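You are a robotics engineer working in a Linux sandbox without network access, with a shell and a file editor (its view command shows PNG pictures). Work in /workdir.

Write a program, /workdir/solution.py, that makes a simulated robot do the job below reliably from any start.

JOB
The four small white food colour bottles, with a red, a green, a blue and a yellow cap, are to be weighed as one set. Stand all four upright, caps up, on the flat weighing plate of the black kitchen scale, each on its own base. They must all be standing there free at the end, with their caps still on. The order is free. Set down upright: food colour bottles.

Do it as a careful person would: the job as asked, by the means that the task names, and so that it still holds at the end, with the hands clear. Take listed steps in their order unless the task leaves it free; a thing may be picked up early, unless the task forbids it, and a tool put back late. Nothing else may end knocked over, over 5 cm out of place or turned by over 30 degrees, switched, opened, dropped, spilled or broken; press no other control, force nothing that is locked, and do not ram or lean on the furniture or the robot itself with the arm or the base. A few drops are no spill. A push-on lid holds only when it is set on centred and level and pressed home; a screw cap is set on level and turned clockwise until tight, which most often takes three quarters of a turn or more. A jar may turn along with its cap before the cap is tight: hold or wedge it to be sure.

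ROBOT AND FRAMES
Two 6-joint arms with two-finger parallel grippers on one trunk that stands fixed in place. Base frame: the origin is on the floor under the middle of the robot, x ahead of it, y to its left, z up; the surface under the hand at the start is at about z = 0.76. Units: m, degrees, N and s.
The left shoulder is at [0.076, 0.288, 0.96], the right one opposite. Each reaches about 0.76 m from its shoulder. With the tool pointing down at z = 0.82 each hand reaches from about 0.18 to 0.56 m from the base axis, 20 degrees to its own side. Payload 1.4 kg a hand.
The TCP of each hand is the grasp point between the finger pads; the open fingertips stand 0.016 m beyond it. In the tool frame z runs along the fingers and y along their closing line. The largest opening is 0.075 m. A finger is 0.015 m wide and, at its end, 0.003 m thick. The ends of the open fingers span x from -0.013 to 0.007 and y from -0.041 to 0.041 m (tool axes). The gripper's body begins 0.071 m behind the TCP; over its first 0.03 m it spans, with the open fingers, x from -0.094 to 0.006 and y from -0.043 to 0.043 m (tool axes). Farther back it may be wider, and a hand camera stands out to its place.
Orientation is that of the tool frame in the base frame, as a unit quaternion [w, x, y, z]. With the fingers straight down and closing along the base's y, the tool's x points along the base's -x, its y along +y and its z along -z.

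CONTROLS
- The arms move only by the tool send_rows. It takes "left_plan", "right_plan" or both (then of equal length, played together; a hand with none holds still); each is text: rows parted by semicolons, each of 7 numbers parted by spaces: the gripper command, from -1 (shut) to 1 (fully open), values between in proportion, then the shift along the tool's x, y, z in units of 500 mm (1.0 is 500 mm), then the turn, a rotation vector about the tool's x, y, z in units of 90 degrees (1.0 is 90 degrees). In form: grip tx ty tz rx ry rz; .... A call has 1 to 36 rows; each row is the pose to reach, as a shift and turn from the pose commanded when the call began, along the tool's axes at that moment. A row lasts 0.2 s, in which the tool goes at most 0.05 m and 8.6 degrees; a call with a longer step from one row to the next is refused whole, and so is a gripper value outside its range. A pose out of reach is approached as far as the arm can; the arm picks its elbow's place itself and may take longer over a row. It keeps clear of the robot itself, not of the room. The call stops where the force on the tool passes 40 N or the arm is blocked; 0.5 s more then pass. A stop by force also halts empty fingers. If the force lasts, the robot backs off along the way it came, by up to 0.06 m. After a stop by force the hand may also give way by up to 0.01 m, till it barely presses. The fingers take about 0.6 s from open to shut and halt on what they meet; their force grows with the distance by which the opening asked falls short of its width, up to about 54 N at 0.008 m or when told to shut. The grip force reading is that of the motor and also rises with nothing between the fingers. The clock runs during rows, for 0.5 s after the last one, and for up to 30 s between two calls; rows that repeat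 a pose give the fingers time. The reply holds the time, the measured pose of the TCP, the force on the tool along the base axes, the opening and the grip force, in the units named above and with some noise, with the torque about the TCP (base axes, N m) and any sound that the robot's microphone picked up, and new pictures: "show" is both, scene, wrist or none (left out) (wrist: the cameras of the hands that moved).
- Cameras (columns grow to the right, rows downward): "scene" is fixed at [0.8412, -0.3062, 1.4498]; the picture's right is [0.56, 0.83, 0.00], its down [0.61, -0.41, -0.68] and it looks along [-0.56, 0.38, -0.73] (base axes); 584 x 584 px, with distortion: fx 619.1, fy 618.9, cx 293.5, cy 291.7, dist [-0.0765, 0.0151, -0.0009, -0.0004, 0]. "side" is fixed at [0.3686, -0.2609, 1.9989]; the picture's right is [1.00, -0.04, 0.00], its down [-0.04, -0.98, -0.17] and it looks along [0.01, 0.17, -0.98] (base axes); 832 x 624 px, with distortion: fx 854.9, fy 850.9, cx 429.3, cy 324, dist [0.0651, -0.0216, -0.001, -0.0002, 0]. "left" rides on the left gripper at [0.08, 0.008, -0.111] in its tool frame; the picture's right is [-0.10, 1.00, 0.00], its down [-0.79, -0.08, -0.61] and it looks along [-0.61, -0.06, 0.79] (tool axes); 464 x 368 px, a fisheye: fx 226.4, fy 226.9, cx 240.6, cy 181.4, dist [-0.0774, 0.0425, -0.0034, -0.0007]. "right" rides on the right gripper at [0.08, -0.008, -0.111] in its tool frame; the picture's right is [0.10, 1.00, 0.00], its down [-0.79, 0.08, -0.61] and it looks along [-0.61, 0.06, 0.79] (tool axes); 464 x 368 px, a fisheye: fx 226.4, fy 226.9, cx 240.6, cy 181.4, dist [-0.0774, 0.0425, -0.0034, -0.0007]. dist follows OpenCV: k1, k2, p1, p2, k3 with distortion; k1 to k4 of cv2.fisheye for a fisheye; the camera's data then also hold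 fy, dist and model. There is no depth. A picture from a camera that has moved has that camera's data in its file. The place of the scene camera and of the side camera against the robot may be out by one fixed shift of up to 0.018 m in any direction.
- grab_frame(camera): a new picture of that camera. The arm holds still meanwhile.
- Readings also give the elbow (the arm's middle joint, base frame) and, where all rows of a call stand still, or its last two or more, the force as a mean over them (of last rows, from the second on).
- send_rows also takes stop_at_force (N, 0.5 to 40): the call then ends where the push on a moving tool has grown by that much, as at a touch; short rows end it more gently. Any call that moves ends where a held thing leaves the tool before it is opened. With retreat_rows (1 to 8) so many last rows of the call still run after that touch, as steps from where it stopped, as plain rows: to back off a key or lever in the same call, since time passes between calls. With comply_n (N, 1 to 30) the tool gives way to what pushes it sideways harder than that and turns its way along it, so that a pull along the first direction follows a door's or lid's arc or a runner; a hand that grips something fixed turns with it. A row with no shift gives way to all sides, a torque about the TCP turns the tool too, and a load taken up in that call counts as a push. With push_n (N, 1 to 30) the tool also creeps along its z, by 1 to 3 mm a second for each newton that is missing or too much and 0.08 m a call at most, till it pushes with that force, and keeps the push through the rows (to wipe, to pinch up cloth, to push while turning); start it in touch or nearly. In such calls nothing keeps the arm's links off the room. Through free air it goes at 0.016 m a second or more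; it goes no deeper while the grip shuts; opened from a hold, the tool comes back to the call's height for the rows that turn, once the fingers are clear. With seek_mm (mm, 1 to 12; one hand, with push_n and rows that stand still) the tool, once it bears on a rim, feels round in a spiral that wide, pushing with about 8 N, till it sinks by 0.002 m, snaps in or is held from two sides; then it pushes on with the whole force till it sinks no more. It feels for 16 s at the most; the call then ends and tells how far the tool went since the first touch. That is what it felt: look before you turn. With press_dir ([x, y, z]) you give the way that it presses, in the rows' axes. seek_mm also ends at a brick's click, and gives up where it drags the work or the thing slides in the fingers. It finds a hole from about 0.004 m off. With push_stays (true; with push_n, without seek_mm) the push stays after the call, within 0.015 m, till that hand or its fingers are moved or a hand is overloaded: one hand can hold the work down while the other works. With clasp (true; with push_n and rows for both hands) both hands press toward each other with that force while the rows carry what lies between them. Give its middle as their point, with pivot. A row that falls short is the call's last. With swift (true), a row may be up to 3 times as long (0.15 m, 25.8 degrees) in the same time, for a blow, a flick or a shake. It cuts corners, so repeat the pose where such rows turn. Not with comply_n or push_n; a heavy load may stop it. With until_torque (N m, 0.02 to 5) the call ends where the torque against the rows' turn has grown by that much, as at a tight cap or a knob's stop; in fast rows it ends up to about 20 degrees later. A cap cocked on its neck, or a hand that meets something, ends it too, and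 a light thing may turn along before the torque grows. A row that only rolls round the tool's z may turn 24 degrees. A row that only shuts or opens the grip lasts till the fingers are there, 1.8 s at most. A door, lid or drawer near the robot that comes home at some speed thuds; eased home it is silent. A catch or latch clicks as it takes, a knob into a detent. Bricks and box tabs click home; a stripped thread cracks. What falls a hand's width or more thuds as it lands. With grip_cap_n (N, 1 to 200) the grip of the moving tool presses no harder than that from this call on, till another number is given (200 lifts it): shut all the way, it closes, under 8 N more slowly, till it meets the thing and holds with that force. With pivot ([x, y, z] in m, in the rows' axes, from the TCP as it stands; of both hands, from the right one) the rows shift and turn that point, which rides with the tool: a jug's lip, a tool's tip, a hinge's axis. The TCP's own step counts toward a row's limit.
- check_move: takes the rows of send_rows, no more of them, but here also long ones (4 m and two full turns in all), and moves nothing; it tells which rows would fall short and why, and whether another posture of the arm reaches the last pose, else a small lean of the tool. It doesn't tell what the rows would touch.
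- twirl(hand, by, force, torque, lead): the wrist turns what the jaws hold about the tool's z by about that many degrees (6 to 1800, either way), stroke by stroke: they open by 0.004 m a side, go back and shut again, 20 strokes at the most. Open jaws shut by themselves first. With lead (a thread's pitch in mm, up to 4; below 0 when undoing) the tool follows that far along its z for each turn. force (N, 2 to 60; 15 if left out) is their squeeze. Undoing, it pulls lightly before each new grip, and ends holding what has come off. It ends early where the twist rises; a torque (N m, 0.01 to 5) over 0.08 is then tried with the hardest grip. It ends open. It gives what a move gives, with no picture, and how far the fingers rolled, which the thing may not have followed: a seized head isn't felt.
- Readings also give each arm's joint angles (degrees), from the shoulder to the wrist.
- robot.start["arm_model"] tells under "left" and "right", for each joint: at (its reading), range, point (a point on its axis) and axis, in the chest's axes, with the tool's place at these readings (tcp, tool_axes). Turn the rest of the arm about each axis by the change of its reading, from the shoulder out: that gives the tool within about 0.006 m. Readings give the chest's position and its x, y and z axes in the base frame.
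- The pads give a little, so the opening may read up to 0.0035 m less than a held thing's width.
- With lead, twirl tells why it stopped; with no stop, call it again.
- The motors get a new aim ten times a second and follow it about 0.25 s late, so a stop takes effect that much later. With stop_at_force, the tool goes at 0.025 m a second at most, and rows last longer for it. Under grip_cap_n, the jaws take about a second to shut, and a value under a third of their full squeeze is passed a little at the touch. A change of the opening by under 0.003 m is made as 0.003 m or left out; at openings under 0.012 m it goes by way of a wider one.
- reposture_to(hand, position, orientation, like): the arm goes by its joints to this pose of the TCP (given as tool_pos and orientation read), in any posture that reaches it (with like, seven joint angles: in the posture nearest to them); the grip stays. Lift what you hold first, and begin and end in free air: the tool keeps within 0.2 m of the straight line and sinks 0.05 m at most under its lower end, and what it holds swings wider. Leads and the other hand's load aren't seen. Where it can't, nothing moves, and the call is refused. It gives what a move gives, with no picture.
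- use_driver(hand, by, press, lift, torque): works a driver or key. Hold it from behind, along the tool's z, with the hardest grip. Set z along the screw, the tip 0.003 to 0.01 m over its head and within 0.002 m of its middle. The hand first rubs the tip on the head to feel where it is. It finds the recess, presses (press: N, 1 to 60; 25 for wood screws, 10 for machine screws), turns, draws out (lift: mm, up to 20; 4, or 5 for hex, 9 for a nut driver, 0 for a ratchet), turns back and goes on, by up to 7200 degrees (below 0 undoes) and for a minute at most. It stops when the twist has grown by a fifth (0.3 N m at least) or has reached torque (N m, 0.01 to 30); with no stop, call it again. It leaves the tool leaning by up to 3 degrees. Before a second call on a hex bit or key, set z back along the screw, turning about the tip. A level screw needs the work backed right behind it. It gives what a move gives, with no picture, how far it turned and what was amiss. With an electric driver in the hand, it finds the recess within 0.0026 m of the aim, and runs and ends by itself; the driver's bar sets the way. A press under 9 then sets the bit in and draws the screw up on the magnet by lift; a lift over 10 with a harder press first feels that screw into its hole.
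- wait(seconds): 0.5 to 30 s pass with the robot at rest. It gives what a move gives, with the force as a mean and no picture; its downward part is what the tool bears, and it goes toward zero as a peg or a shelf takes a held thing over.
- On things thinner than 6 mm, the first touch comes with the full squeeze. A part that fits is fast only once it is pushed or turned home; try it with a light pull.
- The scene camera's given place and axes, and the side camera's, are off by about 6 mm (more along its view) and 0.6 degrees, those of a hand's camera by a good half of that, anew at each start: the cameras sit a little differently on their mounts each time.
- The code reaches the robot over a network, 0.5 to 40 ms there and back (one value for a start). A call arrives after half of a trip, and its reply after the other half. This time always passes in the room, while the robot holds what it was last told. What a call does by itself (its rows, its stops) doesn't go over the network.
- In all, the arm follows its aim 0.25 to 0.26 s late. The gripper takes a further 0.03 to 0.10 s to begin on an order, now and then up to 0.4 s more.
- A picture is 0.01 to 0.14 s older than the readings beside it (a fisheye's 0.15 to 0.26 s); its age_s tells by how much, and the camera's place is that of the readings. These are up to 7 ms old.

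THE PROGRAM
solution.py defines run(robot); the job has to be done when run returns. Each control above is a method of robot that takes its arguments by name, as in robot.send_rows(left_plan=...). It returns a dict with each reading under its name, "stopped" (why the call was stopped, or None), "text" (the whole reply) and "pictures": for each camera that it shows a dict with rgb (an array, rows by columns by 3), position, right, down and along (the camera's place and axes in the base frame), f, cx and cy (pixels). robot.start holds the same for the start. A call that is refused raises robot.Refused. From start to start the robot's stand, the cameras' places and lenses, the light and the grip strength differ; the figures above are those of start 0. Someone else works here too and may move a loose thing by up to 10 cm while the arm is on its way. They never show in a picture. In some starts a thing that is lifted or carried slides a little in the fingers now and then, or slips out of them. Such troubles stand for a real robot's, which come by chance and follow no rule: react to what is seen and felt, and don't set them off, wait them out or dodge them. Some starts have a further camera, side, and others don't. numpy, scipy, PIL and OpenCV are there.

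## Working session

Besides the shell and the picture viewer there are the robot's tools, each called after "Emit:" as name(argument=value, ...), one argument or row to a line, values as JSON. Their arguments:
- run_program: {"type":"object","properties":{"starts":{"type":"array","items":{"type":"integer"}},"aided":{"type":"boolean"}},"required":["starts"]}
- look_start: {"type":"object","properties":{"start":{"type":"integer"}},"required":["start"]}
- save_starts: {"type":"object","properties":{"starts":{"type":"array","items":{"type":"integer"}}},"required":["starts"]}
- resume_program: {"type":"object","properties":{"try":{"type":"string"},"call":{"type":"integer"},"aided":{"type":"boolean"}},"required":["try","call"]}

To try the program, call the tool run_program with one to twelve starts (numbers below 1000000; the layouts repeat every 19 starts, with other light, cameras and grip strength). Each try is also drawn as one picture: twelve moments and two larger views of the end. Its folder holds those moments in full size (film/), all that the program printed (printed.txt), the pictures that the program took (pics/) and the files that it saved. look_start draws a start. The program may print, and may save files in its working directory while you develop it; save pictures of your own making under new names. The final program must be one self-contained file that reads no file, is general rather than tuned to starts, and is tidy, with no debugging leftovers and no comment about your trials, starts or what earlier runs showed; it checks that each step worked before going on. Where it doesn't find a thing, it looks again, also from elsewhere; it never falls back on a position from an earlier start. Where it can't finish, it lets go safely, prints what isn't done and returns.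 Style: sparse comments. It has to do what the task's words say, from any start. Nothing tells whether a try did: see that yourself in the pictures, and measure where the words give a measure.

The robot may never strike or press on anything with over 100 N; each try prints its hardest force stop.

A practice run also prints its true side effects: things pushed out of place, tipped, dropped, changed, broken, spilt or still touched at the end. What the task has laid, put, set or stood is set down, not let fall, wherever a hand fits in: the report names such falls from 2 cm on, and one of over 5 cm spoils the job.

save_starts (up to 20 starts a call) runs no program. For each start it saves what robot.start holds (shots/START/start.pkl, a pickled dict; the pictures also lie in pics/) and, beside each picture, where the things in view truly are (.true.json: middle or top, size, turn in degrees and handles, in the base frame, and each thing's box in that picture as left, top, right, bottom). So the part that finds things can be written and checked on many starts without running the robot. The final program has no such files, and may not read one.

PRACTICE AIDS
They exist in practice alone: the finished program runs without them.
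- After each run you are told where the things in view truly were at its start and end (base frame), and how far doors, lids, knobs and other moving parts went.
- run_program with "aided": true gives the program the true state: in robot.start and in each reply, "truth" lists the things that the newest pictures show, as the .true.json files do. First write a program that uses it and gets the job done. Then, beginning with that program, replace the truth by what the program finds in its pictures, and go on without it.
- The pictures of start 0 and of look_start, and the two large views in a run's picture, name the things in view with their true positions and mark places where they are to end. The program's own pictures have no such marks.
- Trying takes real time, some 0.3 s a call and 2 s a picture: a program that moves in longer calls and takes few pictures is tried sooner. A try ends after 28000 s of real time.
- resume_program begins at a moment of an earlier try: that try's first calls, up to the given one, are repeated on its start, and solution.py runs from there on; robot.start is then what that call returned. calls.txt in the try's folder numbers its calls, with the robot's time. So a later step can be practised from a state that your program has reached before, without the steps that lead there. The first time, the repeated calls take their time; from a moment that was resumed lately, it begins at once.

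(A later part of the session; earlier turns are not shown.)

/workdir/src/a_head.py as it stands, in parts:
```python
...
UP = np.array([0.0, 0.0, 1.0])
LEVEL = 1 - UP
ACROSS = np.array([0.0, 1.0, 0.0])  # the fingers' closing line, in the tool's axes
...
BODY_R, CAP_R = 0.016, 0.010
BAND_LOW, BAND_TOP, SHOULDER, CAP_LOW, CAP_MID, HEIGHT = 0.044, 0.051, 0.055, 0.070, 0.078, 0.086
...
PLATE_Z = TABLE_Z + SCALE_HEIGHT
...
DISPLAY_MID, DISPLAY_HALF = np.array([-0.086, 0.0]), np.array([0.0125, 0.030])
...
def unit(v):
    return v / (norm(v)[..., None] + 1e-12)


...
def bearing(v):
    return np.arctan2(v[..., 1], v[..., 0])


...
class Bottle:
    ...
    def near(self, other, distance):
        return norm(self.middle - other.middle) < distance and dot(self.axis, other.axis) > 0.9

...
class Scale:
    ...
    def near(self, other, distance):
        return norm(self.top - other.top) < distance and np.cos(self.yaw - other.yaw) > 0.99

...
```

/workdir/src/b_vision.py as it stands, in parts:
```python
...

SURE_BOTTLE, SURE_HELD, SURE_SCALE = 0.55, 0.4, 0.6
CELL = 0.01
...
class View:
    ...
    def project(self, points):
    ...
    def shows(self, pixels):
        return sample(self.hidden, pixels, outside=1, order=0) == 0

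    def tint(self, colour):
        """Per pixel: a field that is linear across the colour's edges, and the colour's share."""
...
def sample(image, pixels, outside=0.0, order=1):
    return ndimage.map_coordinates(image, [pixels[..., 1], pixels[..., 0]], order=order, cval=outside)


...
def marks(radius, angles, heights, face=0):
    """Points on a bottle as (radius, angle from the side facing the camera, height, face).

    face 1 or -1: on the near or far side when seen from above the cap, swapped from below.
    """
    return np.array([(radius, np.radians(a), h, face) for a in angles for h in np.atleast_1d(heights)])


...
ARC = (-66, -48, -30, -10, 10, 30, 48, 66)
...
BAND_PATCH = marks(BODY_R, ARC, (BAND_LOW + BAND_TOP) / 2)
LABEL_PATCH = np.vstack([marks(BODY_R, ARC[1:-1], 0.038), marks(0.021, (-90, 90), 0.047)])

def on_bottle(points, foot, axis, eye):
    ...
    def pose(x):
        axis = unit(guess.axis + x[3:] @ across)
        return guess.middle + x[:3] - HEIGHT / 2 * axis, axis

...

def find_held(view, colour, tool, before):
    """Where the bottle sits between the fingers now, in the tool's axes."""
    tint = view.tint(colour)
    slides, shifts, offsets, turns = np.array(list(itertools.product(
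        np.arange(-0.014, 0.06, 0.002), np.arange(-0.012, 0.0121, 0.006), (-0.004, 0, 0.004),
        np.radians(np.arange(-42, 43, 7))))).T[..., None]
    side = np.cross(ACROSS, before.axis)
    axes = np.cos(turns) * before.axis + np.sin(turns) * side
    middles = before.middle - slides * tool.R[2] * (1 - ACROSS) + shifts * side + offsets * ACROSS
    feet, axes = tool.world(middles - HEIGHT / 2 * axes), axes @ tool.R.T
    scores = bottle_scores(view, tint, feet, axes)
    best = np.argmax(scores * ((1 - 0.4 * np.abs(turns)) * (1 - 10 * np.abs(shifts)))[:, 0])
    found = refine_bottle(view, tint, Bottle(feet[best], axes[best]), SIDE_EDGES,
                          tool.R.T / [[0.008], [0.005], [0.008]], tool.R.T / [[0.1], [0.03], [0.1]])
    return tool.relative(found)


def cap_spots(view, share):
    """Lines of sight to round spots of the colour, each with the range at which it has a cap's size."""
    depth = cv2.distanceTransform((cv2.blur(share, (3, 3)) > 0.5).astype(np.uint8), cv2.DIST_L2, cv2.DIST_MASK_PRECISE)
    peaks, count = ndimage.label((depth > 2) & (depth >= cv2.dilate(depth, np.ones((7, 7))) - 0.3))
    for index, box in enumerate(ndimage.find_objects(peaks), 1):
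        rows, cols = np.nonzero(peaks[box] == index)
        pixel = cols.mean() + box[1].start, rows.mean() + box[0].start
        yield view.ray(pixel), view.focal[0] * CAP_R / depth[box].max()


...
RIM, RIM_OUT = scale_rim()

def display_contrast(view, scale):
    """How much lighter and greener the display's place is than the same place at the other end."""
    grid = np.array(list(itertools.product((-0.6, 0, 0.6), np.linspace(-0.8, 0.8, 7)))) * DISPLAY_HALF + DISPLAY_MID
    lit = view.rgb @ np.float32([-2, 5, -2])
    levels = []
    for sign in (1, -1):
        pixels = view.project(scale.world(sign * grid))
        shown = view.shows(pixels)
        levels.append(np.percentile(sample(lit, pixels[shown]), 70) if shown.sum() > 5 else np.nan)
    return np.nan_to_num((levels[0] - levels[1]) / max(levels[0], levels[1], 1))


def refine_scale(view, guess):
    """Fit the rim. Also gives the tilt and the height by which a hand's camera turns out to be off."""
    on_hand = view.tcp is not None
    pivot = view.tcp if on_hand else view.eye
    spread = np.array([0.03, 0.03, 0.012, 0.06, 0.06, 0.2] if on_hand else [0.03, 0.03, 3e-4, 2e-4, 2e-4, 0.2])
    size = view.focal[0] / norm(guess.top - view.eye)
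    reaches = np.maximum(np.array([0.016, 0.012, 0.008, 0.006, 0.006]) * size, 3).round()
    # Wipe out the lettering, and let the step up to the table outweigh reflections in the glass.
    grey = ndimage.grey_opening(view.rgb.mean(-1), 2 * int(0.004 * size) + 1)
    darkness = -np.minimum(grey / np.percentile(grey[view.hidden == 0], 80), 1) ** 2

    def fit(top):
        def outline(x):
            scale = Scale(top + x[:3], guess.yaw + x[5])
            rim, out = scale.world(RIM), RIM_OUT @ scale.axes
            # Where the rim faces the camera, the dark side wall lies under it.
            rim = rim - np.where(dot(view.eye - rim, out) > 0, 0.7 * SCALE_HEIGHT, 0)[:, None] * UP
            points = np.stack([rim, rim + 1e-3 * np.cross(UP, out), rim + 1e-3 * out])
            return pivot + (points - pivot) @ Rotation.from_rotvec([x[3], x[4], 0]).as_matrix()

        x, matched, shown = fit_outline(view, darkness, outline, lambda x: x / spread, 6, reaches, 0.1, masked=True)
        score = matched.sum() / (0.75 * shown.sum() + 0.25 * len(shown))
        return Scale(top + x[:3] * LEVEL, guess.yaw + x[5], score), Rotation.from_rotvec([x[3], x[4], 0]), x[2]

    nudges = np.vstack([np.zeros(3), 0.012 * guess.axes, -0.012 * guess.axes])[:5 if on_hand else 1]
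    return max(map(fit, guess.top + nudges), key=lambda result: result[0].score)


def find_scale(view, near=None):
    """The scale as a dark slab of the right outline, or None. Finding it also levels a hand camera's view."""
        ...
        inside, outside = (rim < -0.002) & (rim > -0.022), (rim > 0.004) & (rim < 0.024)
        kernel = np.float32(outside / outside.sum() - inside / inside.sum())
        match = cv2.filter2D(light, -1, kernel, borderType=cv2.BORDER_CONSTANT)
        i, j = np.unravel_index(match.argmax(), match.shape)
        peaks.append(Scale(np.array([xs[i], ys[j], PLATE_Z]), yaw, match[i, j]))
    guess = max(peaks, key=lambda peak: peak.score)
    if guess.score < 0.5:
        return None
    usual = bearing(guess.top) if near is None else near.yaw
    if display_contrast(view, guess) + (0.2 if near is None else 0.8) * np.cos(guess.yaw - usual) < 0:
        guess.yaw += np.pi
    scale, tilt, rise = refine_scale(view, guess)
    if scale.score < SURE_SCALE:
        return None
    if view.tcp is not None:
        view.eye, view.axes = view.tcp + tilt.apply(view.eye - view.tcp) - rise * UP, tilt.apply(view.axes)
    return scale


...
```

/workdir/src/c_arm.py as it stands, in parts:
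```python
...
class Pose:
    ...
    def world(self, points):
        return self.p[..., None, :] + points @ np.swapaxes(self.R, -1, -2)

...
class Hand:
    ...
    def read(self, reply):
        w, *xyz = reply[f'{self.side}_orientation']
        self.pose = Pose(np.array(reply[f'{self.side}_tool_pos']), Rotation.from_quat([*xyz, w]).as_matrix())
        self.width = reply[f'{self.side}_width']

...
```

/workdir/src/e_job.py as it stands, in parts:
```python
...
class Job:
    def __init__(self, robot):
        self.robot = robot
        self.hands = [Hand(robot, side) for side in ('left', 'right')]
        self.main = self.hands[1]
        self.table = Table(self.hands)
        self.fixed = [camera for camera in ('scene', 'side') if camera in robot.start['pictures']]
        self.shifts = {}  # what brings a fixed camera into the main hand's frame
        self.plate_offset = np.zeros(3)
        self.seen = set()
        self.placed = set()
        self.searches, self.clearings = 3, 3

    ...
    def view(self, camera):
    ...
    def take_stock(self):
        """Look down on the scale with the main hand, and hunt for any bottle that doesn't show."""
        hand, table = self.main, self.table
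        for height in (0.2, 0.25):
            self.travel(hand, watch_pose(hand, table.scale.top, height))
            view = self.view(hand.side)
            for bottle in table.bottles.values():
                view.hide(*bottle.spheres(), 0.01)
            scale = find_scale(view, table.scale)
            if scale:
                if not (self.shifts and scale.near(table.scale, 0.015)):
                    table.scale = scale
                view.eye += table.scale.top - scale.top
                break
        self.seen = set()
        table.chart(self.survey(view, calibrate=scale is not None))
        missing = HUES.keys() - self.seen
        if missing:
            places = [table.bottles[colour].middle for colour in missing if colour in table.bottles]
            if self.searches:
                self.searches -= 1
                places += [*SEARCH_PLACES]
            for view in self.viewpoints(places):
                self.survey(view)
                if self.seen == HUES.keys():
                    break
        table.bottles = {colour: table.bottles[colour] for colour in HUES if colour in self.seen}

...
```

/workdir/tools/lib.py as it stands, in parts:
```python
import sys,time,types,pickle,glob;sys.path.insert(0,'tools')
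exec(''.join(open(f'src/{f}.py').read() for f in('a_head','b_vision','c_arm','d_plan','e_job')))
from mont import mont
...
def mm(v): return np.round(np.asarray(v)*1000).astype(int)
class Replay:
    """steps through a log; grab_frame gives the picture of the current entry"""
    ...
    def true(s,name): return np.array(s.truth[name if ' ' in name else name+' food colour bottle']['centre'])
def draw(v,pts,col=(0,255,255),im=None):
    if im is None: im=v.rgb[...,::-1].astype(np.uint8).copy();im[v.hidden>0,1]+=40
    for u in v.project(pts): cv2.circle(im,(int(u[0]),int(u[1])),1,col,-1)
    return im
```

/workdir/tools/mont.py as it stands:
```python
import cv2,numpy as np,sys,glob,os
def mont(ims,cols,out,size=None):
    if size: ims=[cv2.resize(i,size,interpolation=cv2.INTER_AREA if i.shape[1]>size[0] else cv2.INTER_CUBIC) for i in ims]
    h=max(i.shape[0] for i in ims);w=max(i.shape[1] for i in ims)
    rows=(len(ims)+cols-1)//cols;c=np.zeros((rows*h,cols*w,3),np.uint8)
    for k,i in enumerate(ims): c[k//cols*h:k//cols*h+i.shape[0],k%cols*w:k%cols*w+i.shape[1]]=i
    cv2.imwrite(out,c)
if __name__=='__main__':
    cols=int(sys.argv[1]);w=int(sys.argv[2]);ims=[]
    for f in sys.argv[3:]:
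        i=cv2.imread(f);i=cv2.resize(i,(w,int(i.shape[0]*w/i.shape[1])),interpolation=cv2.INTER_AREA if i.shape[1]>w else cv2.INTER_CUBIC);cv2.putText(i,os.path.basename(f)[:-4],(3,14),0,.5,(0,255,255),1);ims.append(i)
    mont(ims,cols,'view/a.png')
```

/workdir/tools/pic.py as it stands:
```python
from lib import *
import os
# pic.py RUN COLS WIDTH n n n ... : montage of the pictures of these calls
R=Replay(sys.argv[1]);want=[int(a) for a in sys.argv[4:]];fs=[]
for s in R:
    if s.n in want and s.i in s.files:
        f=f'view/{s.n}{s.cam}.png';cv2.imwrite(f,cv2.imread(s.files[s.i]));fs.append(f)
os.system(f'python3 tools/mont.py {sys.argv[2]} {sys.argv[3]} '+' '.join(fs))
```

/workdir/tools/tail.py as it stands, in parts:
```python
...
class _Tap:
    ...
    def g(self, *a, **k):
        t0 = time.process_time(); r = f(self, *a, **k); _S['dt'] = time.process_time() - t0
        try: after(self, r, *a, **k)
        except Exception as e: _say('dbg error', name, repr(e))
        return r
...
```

View /workdir/view/a.png

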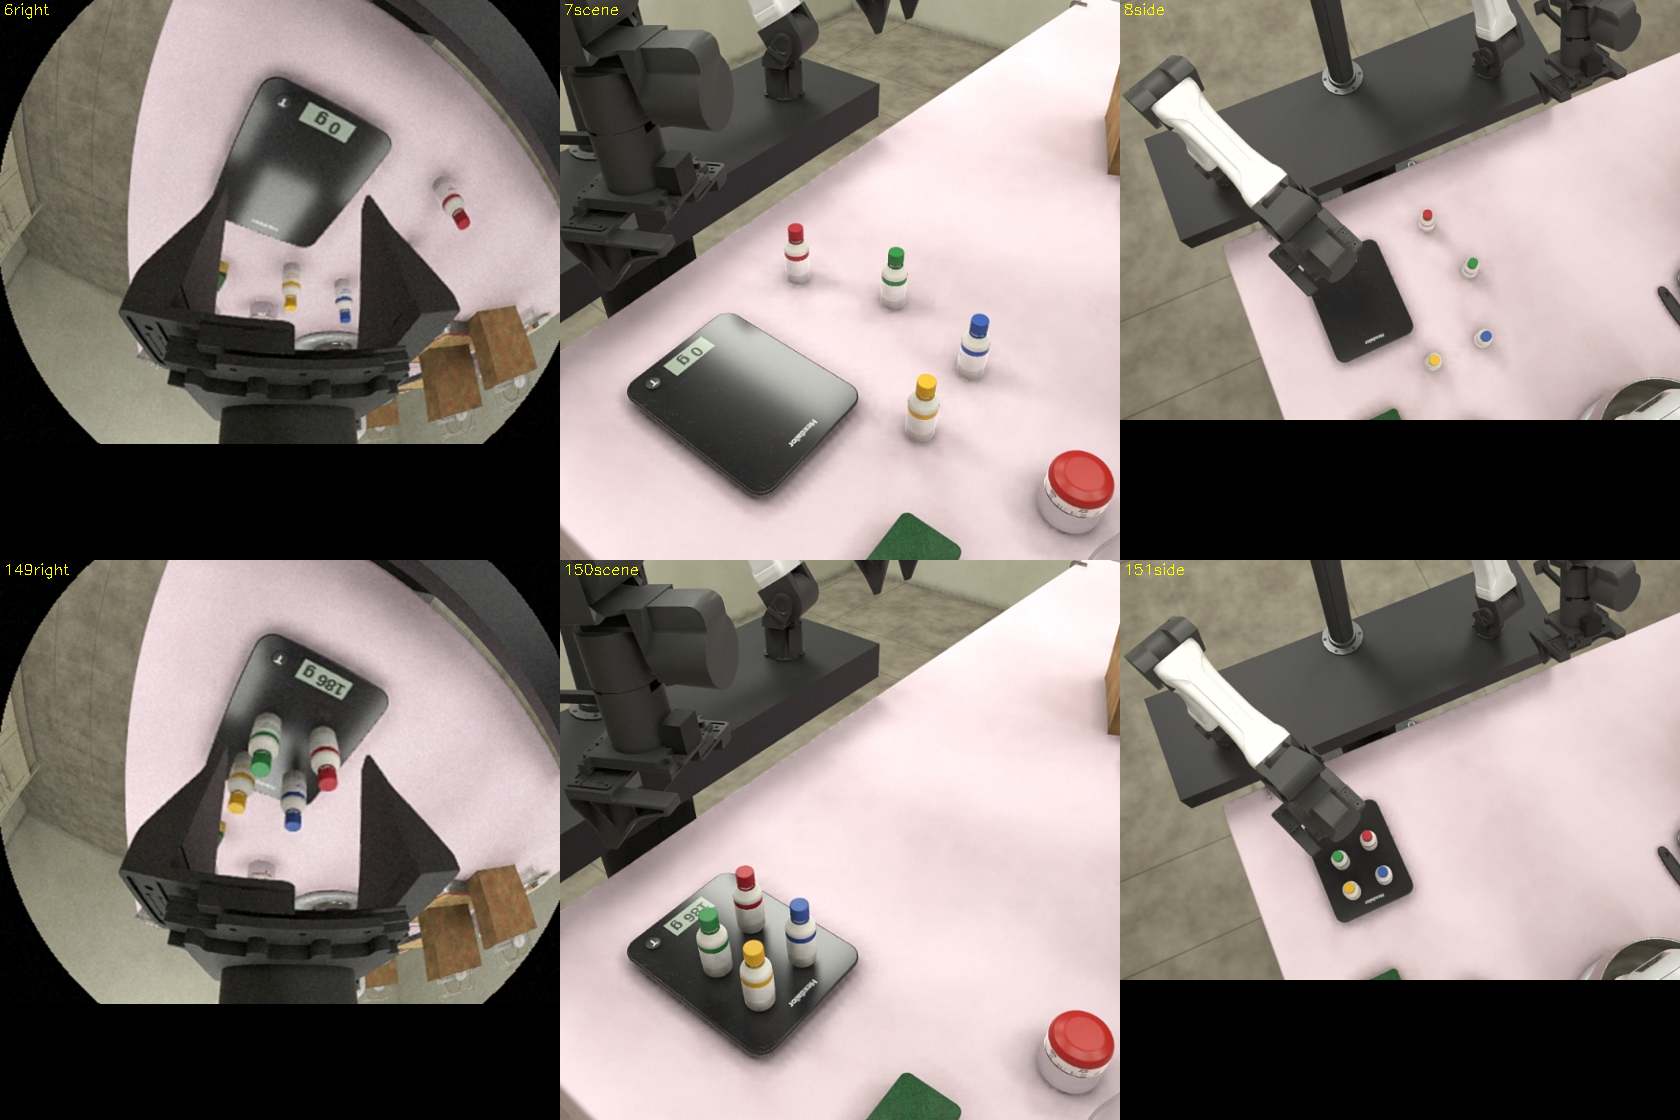

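```bash
cd /workdir && sed -n 24,200p runs/009_start21/debug.txt | grep -E "pick|firm|touch|hold|MOVED" | cut -c1-170; python3 tools/pic.py 009_start21 3 600 16 19 40 81 140 169
```

```text
 74  83.5  pick True t42 h35 err[  2  -7 -11] true z/tilt [802   0] w0.031 loose=False fit(t50 h35 y-2 s0.21)
 77  86.5  firm True t42 h35 err[  2  -6 -10] true z/tilt [836   2] w0.031 loose=False fit(t48 h35 y-3 s0.24)
 77  86.5  hold 0.35 [ 455 -134  819]
 79  88.5  firm True t42 h35 err[  2  -6 -11] true z/tilt [842   2] w0.031 loose=False fit(t39 h76 y-3 s0.00)
 81  90.6  firm False t42 h67 err[-20  -8 -44] true z/tilt [840   2] w0.031 loose=True fit(t34 h63 y-1 s0.41)
 81  90.6  hold 0.03 [ 430 -136  819]
 91  99.9  touch True off [  8   2 -34] dz [-3.8 -3.5 -4.5 -4.9 -1.4 -0.2  0.1] t42 h67 err[-20  -7 -46] true z/tilt [820   2] w0.031 loose=True fit(t34 h63 y-1 s0.41)
106 118.8  pick True t27 h30 err[ 2 -9 -8] true z/tilt [802   0] w0.0305 loose=False fit(t41 h70 y-0 s0.20)
109 121.5  firm True t27 h30 err[  1 -10  -7] true z/tilt [838   2] w0.0305 loose=False fit(t37 h31 y-3 s0.23)
109 121.5  hold 0.10 [ 386 -206  819]
111 124.0  firm True t27 h30 err[ 1 -8 -4] true z/tilt [840   1] w0.0305 loose=False fit(t34 h78 y-3 s0.20)
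113 126.5  firm True t27 h30 err[-1 -5 -5] true z/tilt [840   1] w0.0305 loose=False fit(t33 h35 y-3 s0.24)
123 134.7  touch True off [ 1 -1  2] dz [-6.1 -4.3 -4.  -4.7 -2.3 -0.3  0.1] t27 h30 err[-1 -5 -6] true z/tilt [820   2] w0.0305 loose=False fit(t33 h35 y-3 s0.24)
137 152.4  pick True t18 h30 err[  2 -11  -6] true z/tilt [801   0] w0.0307 loose=False fit(t31 h36 y-2 s0.35)
140 155.2  firm False t40 h39 err[ 12   4 -21] true z/tilt [838   1] w0.0307 loose=True fit(t40 h39 y1 s0.62)
140 155.2  hold 0.19 [320  47 801]
152 166.5  touch True off [ 1  3 -9] dz [-3.7 -5.  -3.5 -4.8 -2.2 -0.2  0.1] t40 h39 err[ 12   4 -22] true z/tilt [802   1] w0.0307 loose=True fit(t40 h39 y1 s0.62)
166 184.2  pick True t18 h31 err[  1 -10  -7] true z/tilt [802   1] w0.0307 loose=False fit(t30 h36 y-1 s0.34)
169 187.0  firm False t18 h54 err[  6  -4 -11] true z/tilt [823   3] w0.0304 loose=True fit(t27 h52 y-2 s0.97)
169 187.0  hold 0.01 [317  35 801]
180 197.2  touch True off [ 2  3 -6] dz [-1.6 -4.5 -4.4 -4.8 -2.8 -0.4  0.1] t18 h54 err[  6  -4 -12] true z/tilt [802   0] w0.0304 loose=True fit(t27 h52 y-2 s0.97)
194 215.4  pick True t18 h33 err[  2 -10  -6] true z/tilt [801   0] w0.0305 loose=False fit(t27 h36 y-2 s0.49)
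197 218.2  firm True t18 h33 err[  1 -10  -6] true z/tilt [841   1] w0.0305 loose=False fit(t26 h36 y-0 s0.48)
197 218.2  hold 0.25 [ 385 -136  819]
199 220.1  firm True t18 h33 err[  1 -10  -7] true z/tilt [844   2] w0.0305 loose=False fit(t26 h36 y0 s0.46)
201 222.0  firm True t18 h33 err[ 0 -9 -7] true z/tilt [843   2] w0.0305 loose=False fit(t27 h37 y-0 s0.49)
212 231.1  touch True off [ 1 -1 -1] dz [-1.4 -4.4 -4.  -3.5 -3.7  0.   0.1] t18 h33 err[ 0 -8 -8] true z/tilt [820   2] w0.0305 loose=False fit(t27 h37 y-0 s0.49)
```

View /workdir/view/a.png

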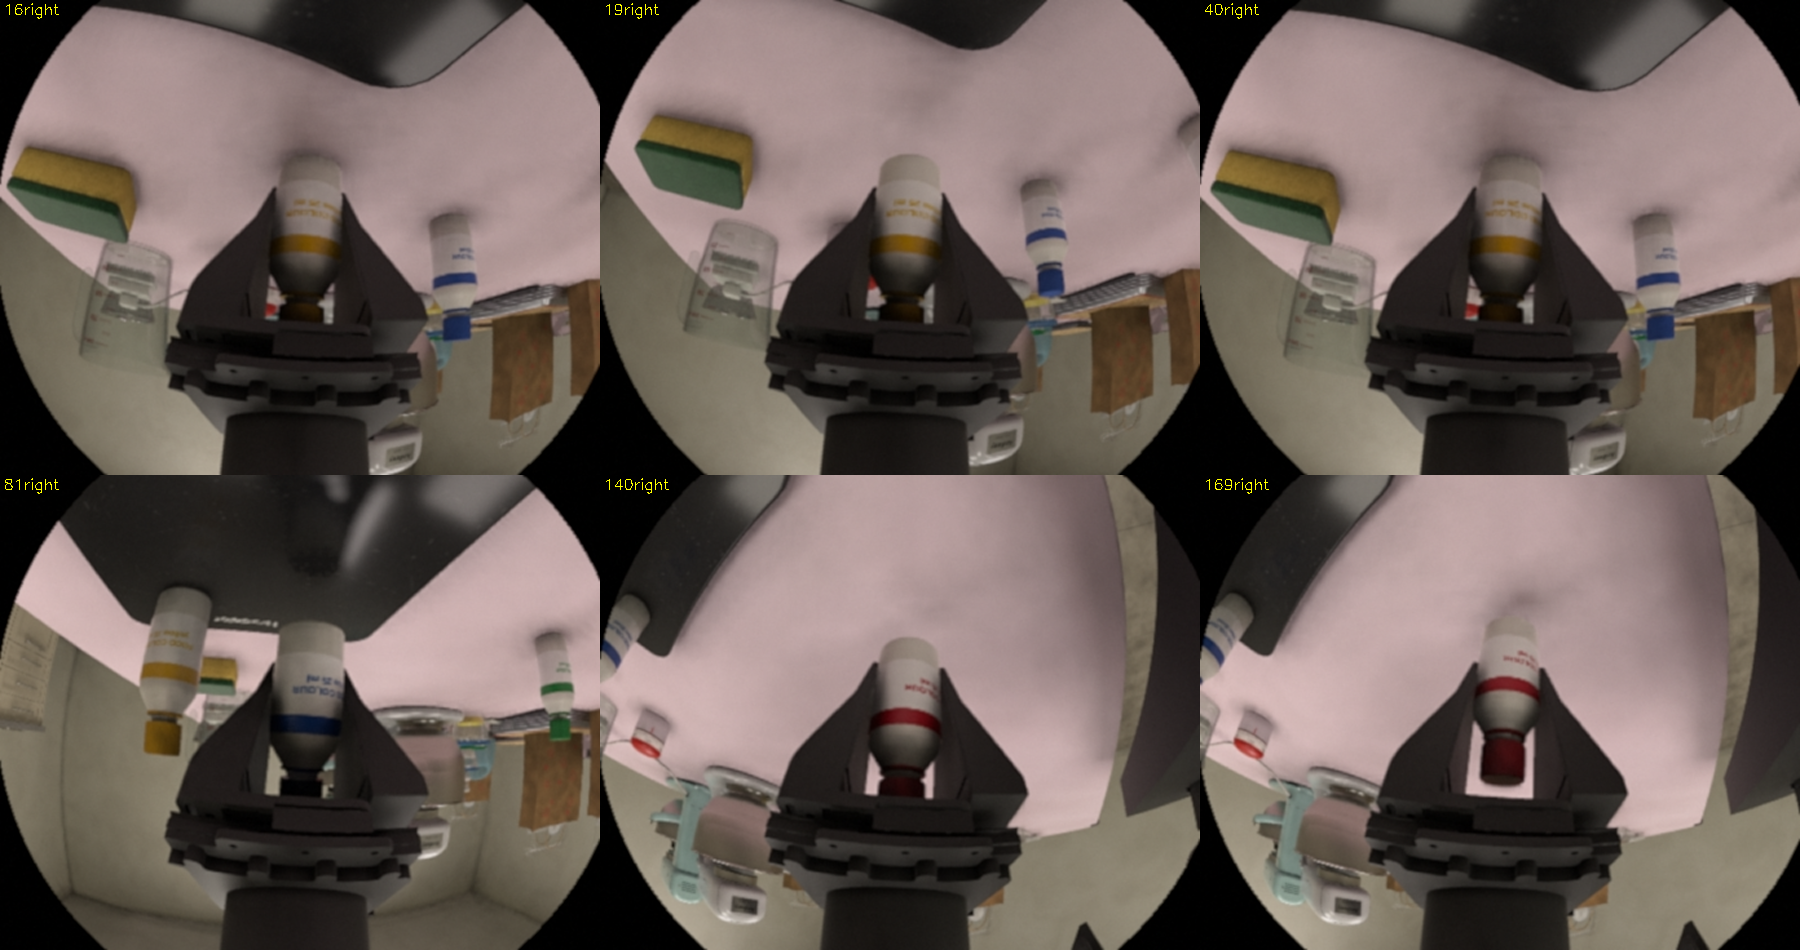

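```bash
cd /workdir && cat runs/00[89]*/debug.txt | grep " touch " | sed -E 's/.*off \[[^]]* (-?[0-9]+)\] dz (\[[^]]*\]).*tilt \[ *([0-9]+) +([0-9]+)\].*/\3 \4 off\1 \2/' | awk '{c[$1" tilt"$2]++} $1>821||($1>803&&$1<818)||$2>2{print} END{for(k in c)print k,c[k]}' ; cat > tools/tt.py <<'E'
from lib import *
# free-air stalls during descents
for d in sorted(glob.glob('runs/00[89]*')):
  log=pickle.load(open(d+'/log.pkl','rb'));L=open(d+'/debug.txt').read().split('\n')
  st=[int(l.split()[0]) for l in L if ' align ' in l or ' hold ' in l];out=[]
  for t in [int(l.split()[0]) for l in L if ' touch ' in l][:6]:
    a=max(x for x in st if x<t)
    Z=np.array([e[3]['right_tool_pos'][2] for e in log if a<e[0]<t and 'right_tool_pos' in e[3]])
    dz=np.diff(Z)*1000;h=(Z[1:]-Z[-1])*1000
    s=[f'{b:.0f}:{a:.1f}' for a,b in zip(dz,h) if a>-1.6 and b>2 and abs(a)<1.6]
    out.append(' '.join(s))
  print(d[5:],' | '.join(out))
E
python3 tools/tt.py
```

```text
820 4 off0 [-1.5 -5.  -2.9 -4.9 -2.8 -0.3  0.1]
820 4 off-5 [-4.6 -3.4 -4.  -4.1 -1.3 -0.3  0.3]
820 3 off-2 [-4.2 -4.3 -3.5 -4.1 -1.5  0.2  0.1]
820 3 off-1 [-2.5 -4.5 -3.5 -3.6 -1.5  0.2  0.3]
820 3 off-1 [-3.3 -4.1 -3.3 -4.4 -2.7 -0.3  0.1]
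820 3 off-1 [-0.5 -4.4 -3.9 -3.5 -4.7 -0.6  0.3]
820 3 off-1 [-4.1 -4.5 -4.9 -3.3 -2.6 -0.4  0.2]
820 3 off-1 [-11.1  -5.1  -2.4  -4.4  -4.6  -0.3   0.3]
820 3 off-2 [-4.6 -3.7 -3.6 -4.5 -3.8 -0.4  0.2]
802 4 off-2 [-0.6 -1.3 -1.6 -3.  -3.4 -0.2  0.2]
820 3 off0 [-7.1 -4.9 -4.2 -2.9 -4.3 -0.2  0.1]
820 3 off-6 [-2.  -4.7 -3.9 -4.5 -2.1 -0.1  0.1]
802 3 off-1 [ 0.3 -3.3 -4.  -4.3 -1.5 -0.4  0.2]
820 3 off-5 [-4.  -4.5 -4.6 -3.8 -3.5 -0.1  0.2]
820 5 off-7 [-4.3 -4.  -3.3 -4.5 -3.3 -0.4  0.4]
820 5 off-4 [-13.9  -4.6  -4.4  -4.   -4.7  -0.3   0.2]
820 4 off-3 [-2.4 -2.2 -4.9 -3.6 -1.3 -0.4  0.2]
820 3 off-1 [-7.9 -4.9 -3.8 -3.9 -4.4 -0.4  0.1]
820 3 off-1 [-4.1 -4.6 -3.6 -4.6 -2.1 -0.5  0.2]
820 3 off-1 [-5.3 -4.7 -3.1 -4.6 -2.8 -0.2  0.2]
820 3 off-2 [-2.  -3.8 -4.7 -3.6 -3.  -0.6  0.2]
820 3 off-1 [-2.7 -3.8 -4.4 -3.5 -3.5 -0.6  0.1]
820 3 off-1 [ 0.3 -3.8 -4.2 -3.6 -3.2 -0.4  0.1]
820 3 off-1 [-0.2 -2.4 -4.  -4.  -3.5 -0.1  0.1]
820 3 off-4 [-4.1 -4.  -3.3 -4.9 -1.4 -0.3  0.2]
829 0 off22 [27.   9.1 -2.9 -4.2  0.  -0.7  0. ]
829 tilt0 1
819 tilt0 1
820 tilt0 3
820 tilt1 25
801 tilt0 1
820 tilt2 44
820 tilt3 18
802 tilt0 1
820 tilt4 3
802 tilt1 1
820 tilt5 2
802 tilt2 1
802 tilt3 1
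802 tilt4 1
008_start0 24:0.2 |  |  | 25:-0.9
008_start1  |  | 19:-1.6 13:-1.1 11:-1.3 |  | 
008_start3  | 18:-0.1 17:-0.8 16:-1.5 |  | 21:-1.6 20:-1.5
008_start7 16:-1.0 |  |  |  | 
008_start8 23:1.5 |  | 24:1.0 | 
008_start9 22:1.5 | 19:-1.0 18:-1.1 17:-0.5 |  | 23:-0.7
009_start10 14:-1.4 13:-1.0 |  |  | 
009_start11 16:0.0 14:-1.2 |  |  | 17:-1.3
009_start12 9:-0.6 8:-1.3 |  |  |  | 
009_start13  |  | 17:-0.8 | 16:-1.1
009_start14 18:0.1 | 13:-0.9 13:-0.2 14:0.3 |  |  | 
009_start15  | 19:0.2 |  |  | 9:-0.8 | 
009_start16 14:-1.3 | 20:-0.3 |  |  |  | 
009_start17 24:0.1 |  |  | 24:-0.9
009_start18 16:0.3 15:-1.4 | 23:-1.3 |  | 
009_start19 21:-0.3 |  |  | 15:-0.9
009_start20  |  |  | 
009_start21  |  | 22:0.9 |  |  | 21:-1.0 18:-0.4
```

```bash
cd /workdir && cat > tools/ts3.py <<'E'
import lib
from lib import *
R=Replay(sys.argv[1]);want=[int(a) for a in sys.argv[2:]];fs=[]
orig=lib.refine_scale
def spy(v,g):
    r=orig(v,g);print('  guess',mm(g.top-sc.top),round(np.degrees(g.yaw)),round(float(g.score),2),'fit',mm(r[0].top-sc.top),np.degrees(r[0].yaw).round(1),round(r[0].score,2));spy.r=r[0];return r
lib.refine_scale=spy
for s in R:
    if s.n in want and s.cam:
        v=s.job.view(s.cam);sc=Scale(np.r_[s.true('kitchen scale')[:2],PLATE_Z],0.);spy.r=sc
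        print(s.n,s.cam);f=find_scale(v,sc)
        cv2.imwrite(f'view/s{s.n}.png',draw(v,spy.r.world(RIM)));fs.append(f'view/s{s.n}.png')
import os;os.system('python3 tools/mont.py 2 700 '+' '.join(fs))
E
python3 tools/ts3.py 009_start16 7 150
```

```text
7 scene
  guess [ -5 -15   0] 0 0.87 fit [-22  -7   0] 0.3 0.53
150 scene
  guess [ -5 -15   0] 0 0.93 fit [-22  -7   0] 0.2 0.54
```

View /workdir/view/a.png

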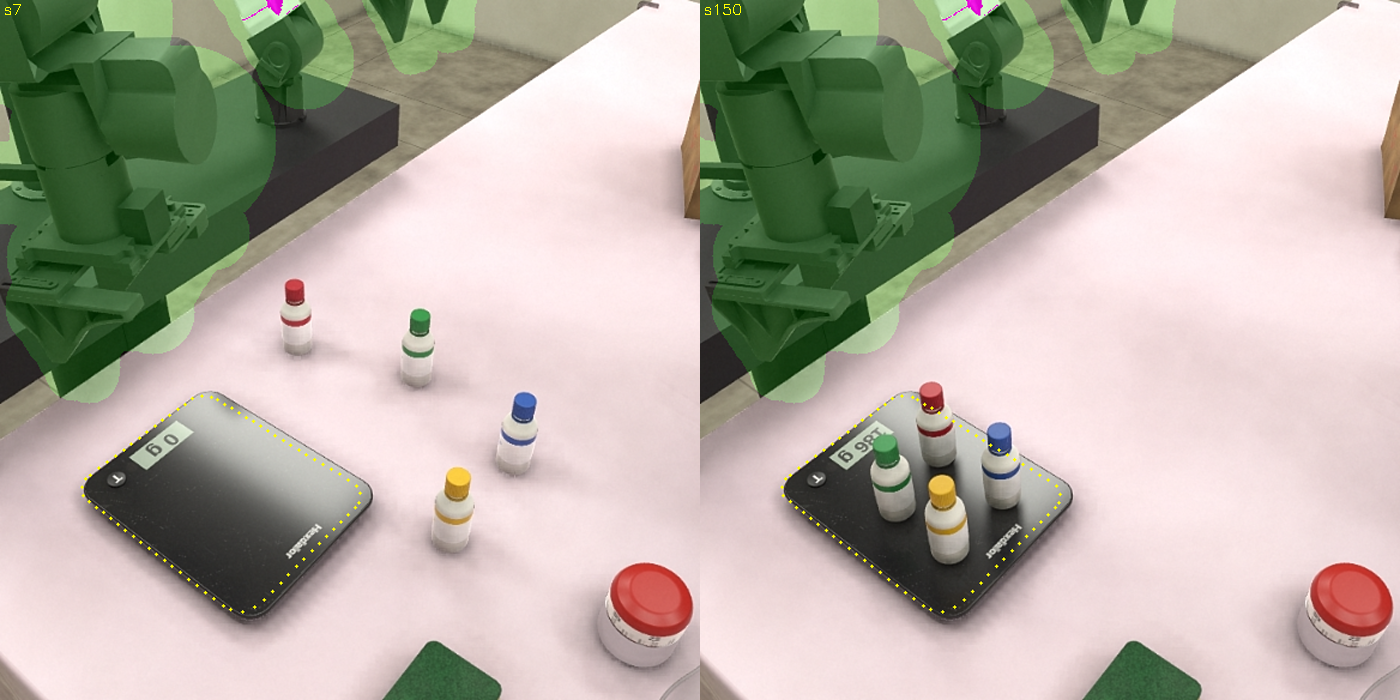

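```bash
cd /workdir && cat > tools/ed.py <<'E'
def sub(p,a,b):
    p='src/'+{'a':'a_head','b':'b_vision','c':'c_arm','d':'d_plan','e':'e_job'}[p]+'.py'
    s=open(p).read();assert s.count(a)==1,(p,a,s.count(a));open(p,'w').write(s.replace(a,b))
def cut(p,a,z,b):
    p='src/'+{'a':'a_head','b':'b_vision','c':'c_arm','d':'d_plan','e':'e_job'}[p]+'.py'
    s=open(p).read();assert s.count(a)==1,(p,a,s.count(a));i=s.index(a);j=s.index(z,i+1);open(p,'w').write(s[:i]+b+s[j:])
E
cp -r src /tmp/src_009; python3 - <<'E'
exec(open('tools/ed.py').read())
# range freedom for fixed cameras
sub('b','''    spread = np.array([0.03, 0.03, 0.012, 0.06, 0.06, 0.2] if on_hand else [0.03, 0.03, 3e-4, 2e-4, 2e-4, 0.2])
''','''    nearer = UP if on_hand else unit(view.eye - guess.top)
    spread = np.array([0.03, 0.03, 0.012, 0.06, 0.06, 0.2] if on_hand else [0.03, 0.03, 0.02, 2e-4, 2e-4, 0.2])
''')
sub('b','''            scale = Scale(top + x[:3], guess.yaw + x[5])
''','''            scale = Scale(top + x[:3] * LEVEL + x[2] * nearer, guess.yaw + x[5])
''')
# direction
cut('b','def display_contrast','def refine_scale','''def facing(view, scale):
    """The scale, turned end for end if its light display shows at the far end."""
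    grid = np.array(list(itertools.product((-0.6, 0, 0.6), np.linspace(-0.8, 0.8, 7)))) * DISPLAY_HALF
    patches = DISPLAY_MID + grid + np.array([[[0, 0]], [[2.2 * DISPLAY_HALF[0], 0]]])
    contrasts = []
    for sign in (1, -1):
        pixels = view.project(scale.world(sign * patches))
        display, beside = np.percentile(sample(view.rgb[..., 1], pixels), 65, axis=1)
        contrasts.append((display - beside) / 255 if view.shows(pixels).mean() > 0.8 else 0)
    return Scale(scale.top, scale.yaw + np.pi * (contrasts[1] > contrasts[0] + 0.15), scale.score)


''')
sub('b','''    usual = bearing(guess.top) if near is None else near.yaw
    if display_contrast(view, guess) + (0.2 if near is None else 0.8) * np.cos(guess.yaw - usual) < 0:
''','''    if np.cos(guess.yaw - (bearing(guess.top) if near is None else near.yaw)) < 0:
''')
sub('e','''                if not (self.shifts and scale.near(table.scale, 0.015)):
                    table.scale = scale
''','''                if not self.calibrated:
                    table.scale, self.calibrated = facing(view, scale), True
                elif not scale.near(table.scale, 0.015):
                    table.scale = scale
''')
sub('e','''        self.plate_offset = np.zeros(3)
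''','''        self.calibrated = False
        self.plate_offset = np.zeros(3)
''')
# band tracker
cut('b','def find_held','def cap_spots','''def find_band(view, colour, tool, held):
    """How far the held bottle's coloured band shows along the bottle and across the fingers from its place, or None."""
    slides, offsets = np.meshgrid(np.arange(-0.06, 0.014, 0.001), np.arange(-0.008, 0.0085, 0.001))
    shifts = np.outer(slides, held.axis) + np.outer(offsets, ACROSS)
    share, feet = view.tint(colour)[1], tool.world(held.foot + shifts)
    band, beside = (sample(share, view.project(on_bottle(patch, feet, tool.R @ held.axis, view.eye))).mean(-1)
                    for patch in (WIDE_BAND_PATCH, BY_BAND_PATCH))
    scores = band - beside
    if scores.max() < SURE_BAND:
        return None
    return np.average(shifts, 0, np.maximum(scores - 0.9 * scores.max(), 0))


''')
sub('b','''LABEL_PATCH =''','''WIDE_BAND_PATCH = marks(BODY_R, np.linspace(-75, 75, 9), np.linspace(BAND_LOW + 0.001, BAND_TOP - 0.001, 3))
BY_BAND_PATCH = marks(BODY_R, ARC, (BAND_LOW - 0.003, BAND_TOP + 0.003))
LABEL_PATCH =''')
sub('b','SURE_BOTTLE, SURE_HELD, SURE_SCALE = 0.55, 0.4, 0.6','SURE_BOTTLE, SURE_BAND, SURE_SCALE = 0.55, 0.45, 0.6')
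E
cat > tools/tb.py <<'E'
from lib import *
import re
for run in sys.argv[1:]:
    R=Replay(run);L=open(R.dir+'/debug.txt').read().split('\n');ev={};col=None
    for l in L:
        if ' plan ' in l and 'None' not in l: col=l.split()[3]
        m=re.search(r'(pick True|firm \w+) t(-?\d+) h(\d+)',l)
        if m: ev[int(l.split()[0])]=(m[1],col,int(m[2]),int(m[3]))
    out=[]
    for s in R:
        if s.n in ev and s.cam=='right' and s.n<300:
            kind,c,t,h=ev[s.n];hand=s.job.hands[1];v=s.job.view('right')
            if kind=='pick True':
                ax=-np.array([np.sin(np.radians(t)),0,np.cos(np.radians(t))]);held=Bottle(-h/1000*ax,ax);z0=s.true(c)[2]-hand.pose.p[2]
                r0=r=find_band(v,c,hand.pose,held);out.append(f'\n   {c[0]} t{t} '+('None' if r is None else f'first {r@ax*1000:.1f} y{r[1]*1000:.1f}:'))
            else:
                r=find_band(v,c,hand.pose,held);out.append(('None' if r is None or r0 is None else f'{(r-r0)@ax*1000:.1f}')+f'({(s.true(c)[2]-hand.pose.p[2]-z0)*1000:.0f})')
    print(run,' '.join(out).replace('\n   ',' | '))
E
for r in runs/00[89]*; do python3 tools/tb.py $(basename $r) > /tmp/o_$(basename $r) 2>&1 & done; wait; cat /tmp/o_00[89]*; python3 tools/ts3.py 009_start16 7 150
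```

```text
008_start0  | y t43 first -0.7 y-5.2: -0.1(-2) -0.4(0) -0.2(2)  | b t49 first -0.7 y-5.7: 0.0(-1) -0.3(1) -0.3(2)  | g t27 first 0.7 y-5.4: -0.3(-2) -0.4(1) 0.1(4)  | r t19 first -1.0 y-5.0: 0.2(-1) -0.1(0) -0.0(2)
008_start1  | y t19 first -3.4 y2.4: 0.5(-1) 0.7(0) 0.0(0)  | b t35 first -3.4 y2.2: -0.1(-1) -0.2(0) -0.2(2)  | g t19 first -1.8 y2.3: -14.3(-16)  | g t19 first -4.3 y2.5: 0.3(-0) 0.3(1) 0.7(2) 1.1(3)  | r t19 first -3.6 y1.9: 0.1(-1) -1.0(0) -0.9(3)
008_start3  | b t48 first 1.5 y0.3: 0.3(-1) 0.4(2) 0.5(2)  | y t43 first -0.4 y0.9: -0.1(-2) -2.1(-1)  | g t28 first 0.0 y0.3: -6.0(-9) -6.0(-7) -6.0(-5)  | r t19 first 0.7 y0.8: 0.2(-1) 0.6(1) 0.6(2)
008_start7  | y t18 first -3.4 y1.8: 0.7(-1) 0.3(-1) 0.7(-0)  | b t27 first -2.7 y2.0: 0.0(-1) -0.3(1) 0.5(1)  | g t19 first -3.0 y2.2: 0.0(0) -0.4(1) -0.9(2)  | r t19 first -4.6 y2.3: 0.2(0) -0.1(1) -0.1(1)  | r t27 first 0.4 y0.7: 0.0(-1) 0.0(-1)
008_start8  | y t35 first -3.5 y-4.1: 0.4(-1) -0.0(-0) 0.1(-0)  | b t48 first -1.7 y-3.9: -0.1(-1) -0.1(0) -0.3(0) -0.0(1)  | g t35 first -2.4 y-5.6: 0.4(-1) 0.3(1) 0.3(1)  | r t36 first -0.6 y-4.4: -0.5(-2) -0.8(0) -0.1(0)
008_start9  | b t55 first 0.1 y0.2: -0.1(-1) -0.1(-0) -0.1(1)  | y t43 first -0.9 y-0.0: -0.0(-2) -0.8(0)  | g t35 first -2.0 y-1.1: -0.4(-2) -0.0(0) -1.0(1)  | r t19 first 0.4 y-0.6: -0.6(-1) -0.7(0) -0.2(1)
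009_start10  | y t19 first -2.4 y-2.0: -0.3(-2) -0.2(-0) -0.3(-0)  | b t28 first -3.0 y-2.1: -0.0(-2) 0.0(-0) -0.0(0) 0.4(0) 0.3(1)  | g t18 first -2.3 y-2.2: -0.1(-1) -0.7(-0) -0.7(-0) -0.1(0)  | r t18 first -3.0 y-2.2: 0.3(0) -0.1(1) -0.2(1)
009_start11  | b t42 first -2.0 y3.7: 0.4(-1) -0.2(0) -0.1(0)  | y t42 first -3.4 y3.3: 0.3(-1) 0.3(0)  | g t28 first -1.0 y3.5: -0.0(-1) -0.0(1) 0.2(1)  | r t19 first -2.6 y2.8: -0.1(-1) -1.2(0) -1.1(2)
009_start12  | y t19 first -0.2 y0.5: -21.2(-19)  | b t27 first -0.5 y0.7: 0.1(-1) -0.2(-0) 0.0(1)  | y t18 first 1.4 y-0.1: 0.1(-1) 0.1(-1)  | g t19 first 1.0 y-0.3: -0.3(-1) 0.0(1) -3.0(-1)  | r t27 first 1.2 y-0.4: -0.6(-1) 0.1(1) -0.1(2)
009_start13  | b t49 first -2.4 y-0.5: -0.1(-0) -0.1(3) 0.0(5)  | y t42 first -2.8 y-0.3: 0.3(-2) 0.3(0) 0.3(1)  | g t28 first -2.0 y-0.6: -0.0(0) -0.3(3) -0.2(6)  | r t19 first -3.7 y-0.1: -0.3(-1) -0.3(2) -0.2(4)
009_start14  | b t43 first -1.5 y3.1: -0.0(-0) 0.0(2) 0.1(3) 0.5(4)  | y t35 first -1.0 y2.5: -20.5(-19)  | y t27 first 0.4 y2.3: 0.2(-1) -1.9(-2) -2.1(-2)  | g t27 first 0.0 y2.0: -0.5(-1) -0.5(1) -9.2(-6) -9.0(-6) -9.0(-6) -9.0(-6) -11.5(-9) -11.9(-9)  | r t42 first -0.9 y2.4: -0.6(-2) -0.3(-0) -0.7(2)
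009_start15  | y t35 first -0.4 y3.3: 0.8(-0) 0.4(1) 0.6(4)  | b t42 first -1.1 y2.6: -0.3(-2) -0.0(1) -0.4(2)  | g t27 first -1.0 y3.3: -0.0(-2) 0.0(1) 0.0(4) 0.0(6)  | r t18 first 0.0 y2.5: -0.4(-1) 0.5(1) 0.3(3) -0.3(2) -0.3(4)  | y t8 first -7.6 y3.5: 0.4(-1) 0.7(-1) 0.8(-2)  | b t9 first -2.2 y3.3: -0.4(-1) -0.2(1) -0.4(1)  | r t27 first -3.7 y2.9: -0.6(-0) -0.4(-2)  | r t8 first 4.2 y1.7: -0.4(0) 0.1(1) 0.2(2)
009_start16  | y t27 first 1.6 y3.4: 0.3(-2) 0.2(-0) 0.3(-0)  | b t42 first -0.8 y3.7: -0.2(-2) -0.2(0) 0.0(1)  | g t27 first 3.0 y2.2: 0.3(-2) 0.0(0) 0.0(1) 0.0(2)  | r t42 first 0.1 y2.9: 0.2(-1) -0.3(1) -0.6(1)  | r t42 first -0.5 y3.6: -0.0(-1) -0.1(1)  | r t42 first -0.5 y3.7: 0.2(-1) -0.0(-0)  | r t42 first 0.5 y4.4: -0.1(-1) -0.1(1)  | r t42 first 0.3 y4.0: -0.0(-1) -0.2(0)  | r t42 first 0.4 y3.3: -0.2(-0) -0.2(1)
009_start17  | y t28 first 1.4 y-1.5: 0.0(0) -0.5(1) -0.2(2)  | b t42 first 0.0 y-2.1: -0.0(-2) 0.1(1) 0.0(1)  | g t27 first 1.0 y-1.2: 0.0(-1) 1.0(1) 0.3(3)  | r t18 first 1.1 y-1.9: -0.1(-1) 0.2(1) -0.6(1)
009_start18  | y t28 first 0.8 y-1.0: -0.1(-2) 0.0(0) -0.1(1)  | b t42 first 1.0 y0.1: -0.0(-2) 0.2(0) 0.0(2)  | g t27 first 1.0 y-1.4: 0.6(-1) 0.9(2) 0.8(2) 0.1(3)  | r t27 first 1.4 y-1.5: -0.2(-2) -0.1(-1) 0.2(0)
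009_start19  | b t49 first -0.8 y-2.7: -0.1(-2) -0.2(1) 0.0(4)  | y t42 first -0.5 y-2.5: 0.0(-2) 0.0(-1)  | g t27 first -0.4 y-2.4: -0.4(-1) -0.3(2) -0.4(4)  | r t19 first 0.4 y-2.0: 0.1(-1) -0.1(1) 0.0(2)
009_start20  | y t19 first -3.1 y0.3: -0.1(-1) 0.3(-0) -0.1(-0)  | b t35 first -4.6 y0.5: 0.2(-1) -0.0(1) 0.1(2)  | g t19 first -4.0 y0.5: 0.0(-1) 0.0(1) -0.2(3)  | r t19 first -4.6 y0.4: -0.0(-1) -0.2(1) -0.3(2)
009_start21  | y t27 first 1.4 y-2.7: -0.3(-2)  | y t28 first 1.2 y-3.1: 0.2(-2) -0.1(-0) -0.4(1)  | b t42 first 1.8 y-2.1: 0.2(-1) 0.1(-0) -0.2(1)  | g t27 first 1.9 y-3.9: 0.6(-2) -3.2(-4) -3.7(-3)  | r t18 first 1.9 y-2.7: 0.3(-1)  | r t18 first 2.5 y-2.3: -15.9(-19)  | r t18 first 2.2 y-2.6: -0.4(-1) 0.2(1) -0.1(1)
7 scene
  guess [ -5 -15   0] 0 0.87 fit [-17  -3   0] 0.5 0.91
150 scene
  guess [ -5 -15   0] 0 0.93 fit [-17  -3   0] 0.6 0.8
```

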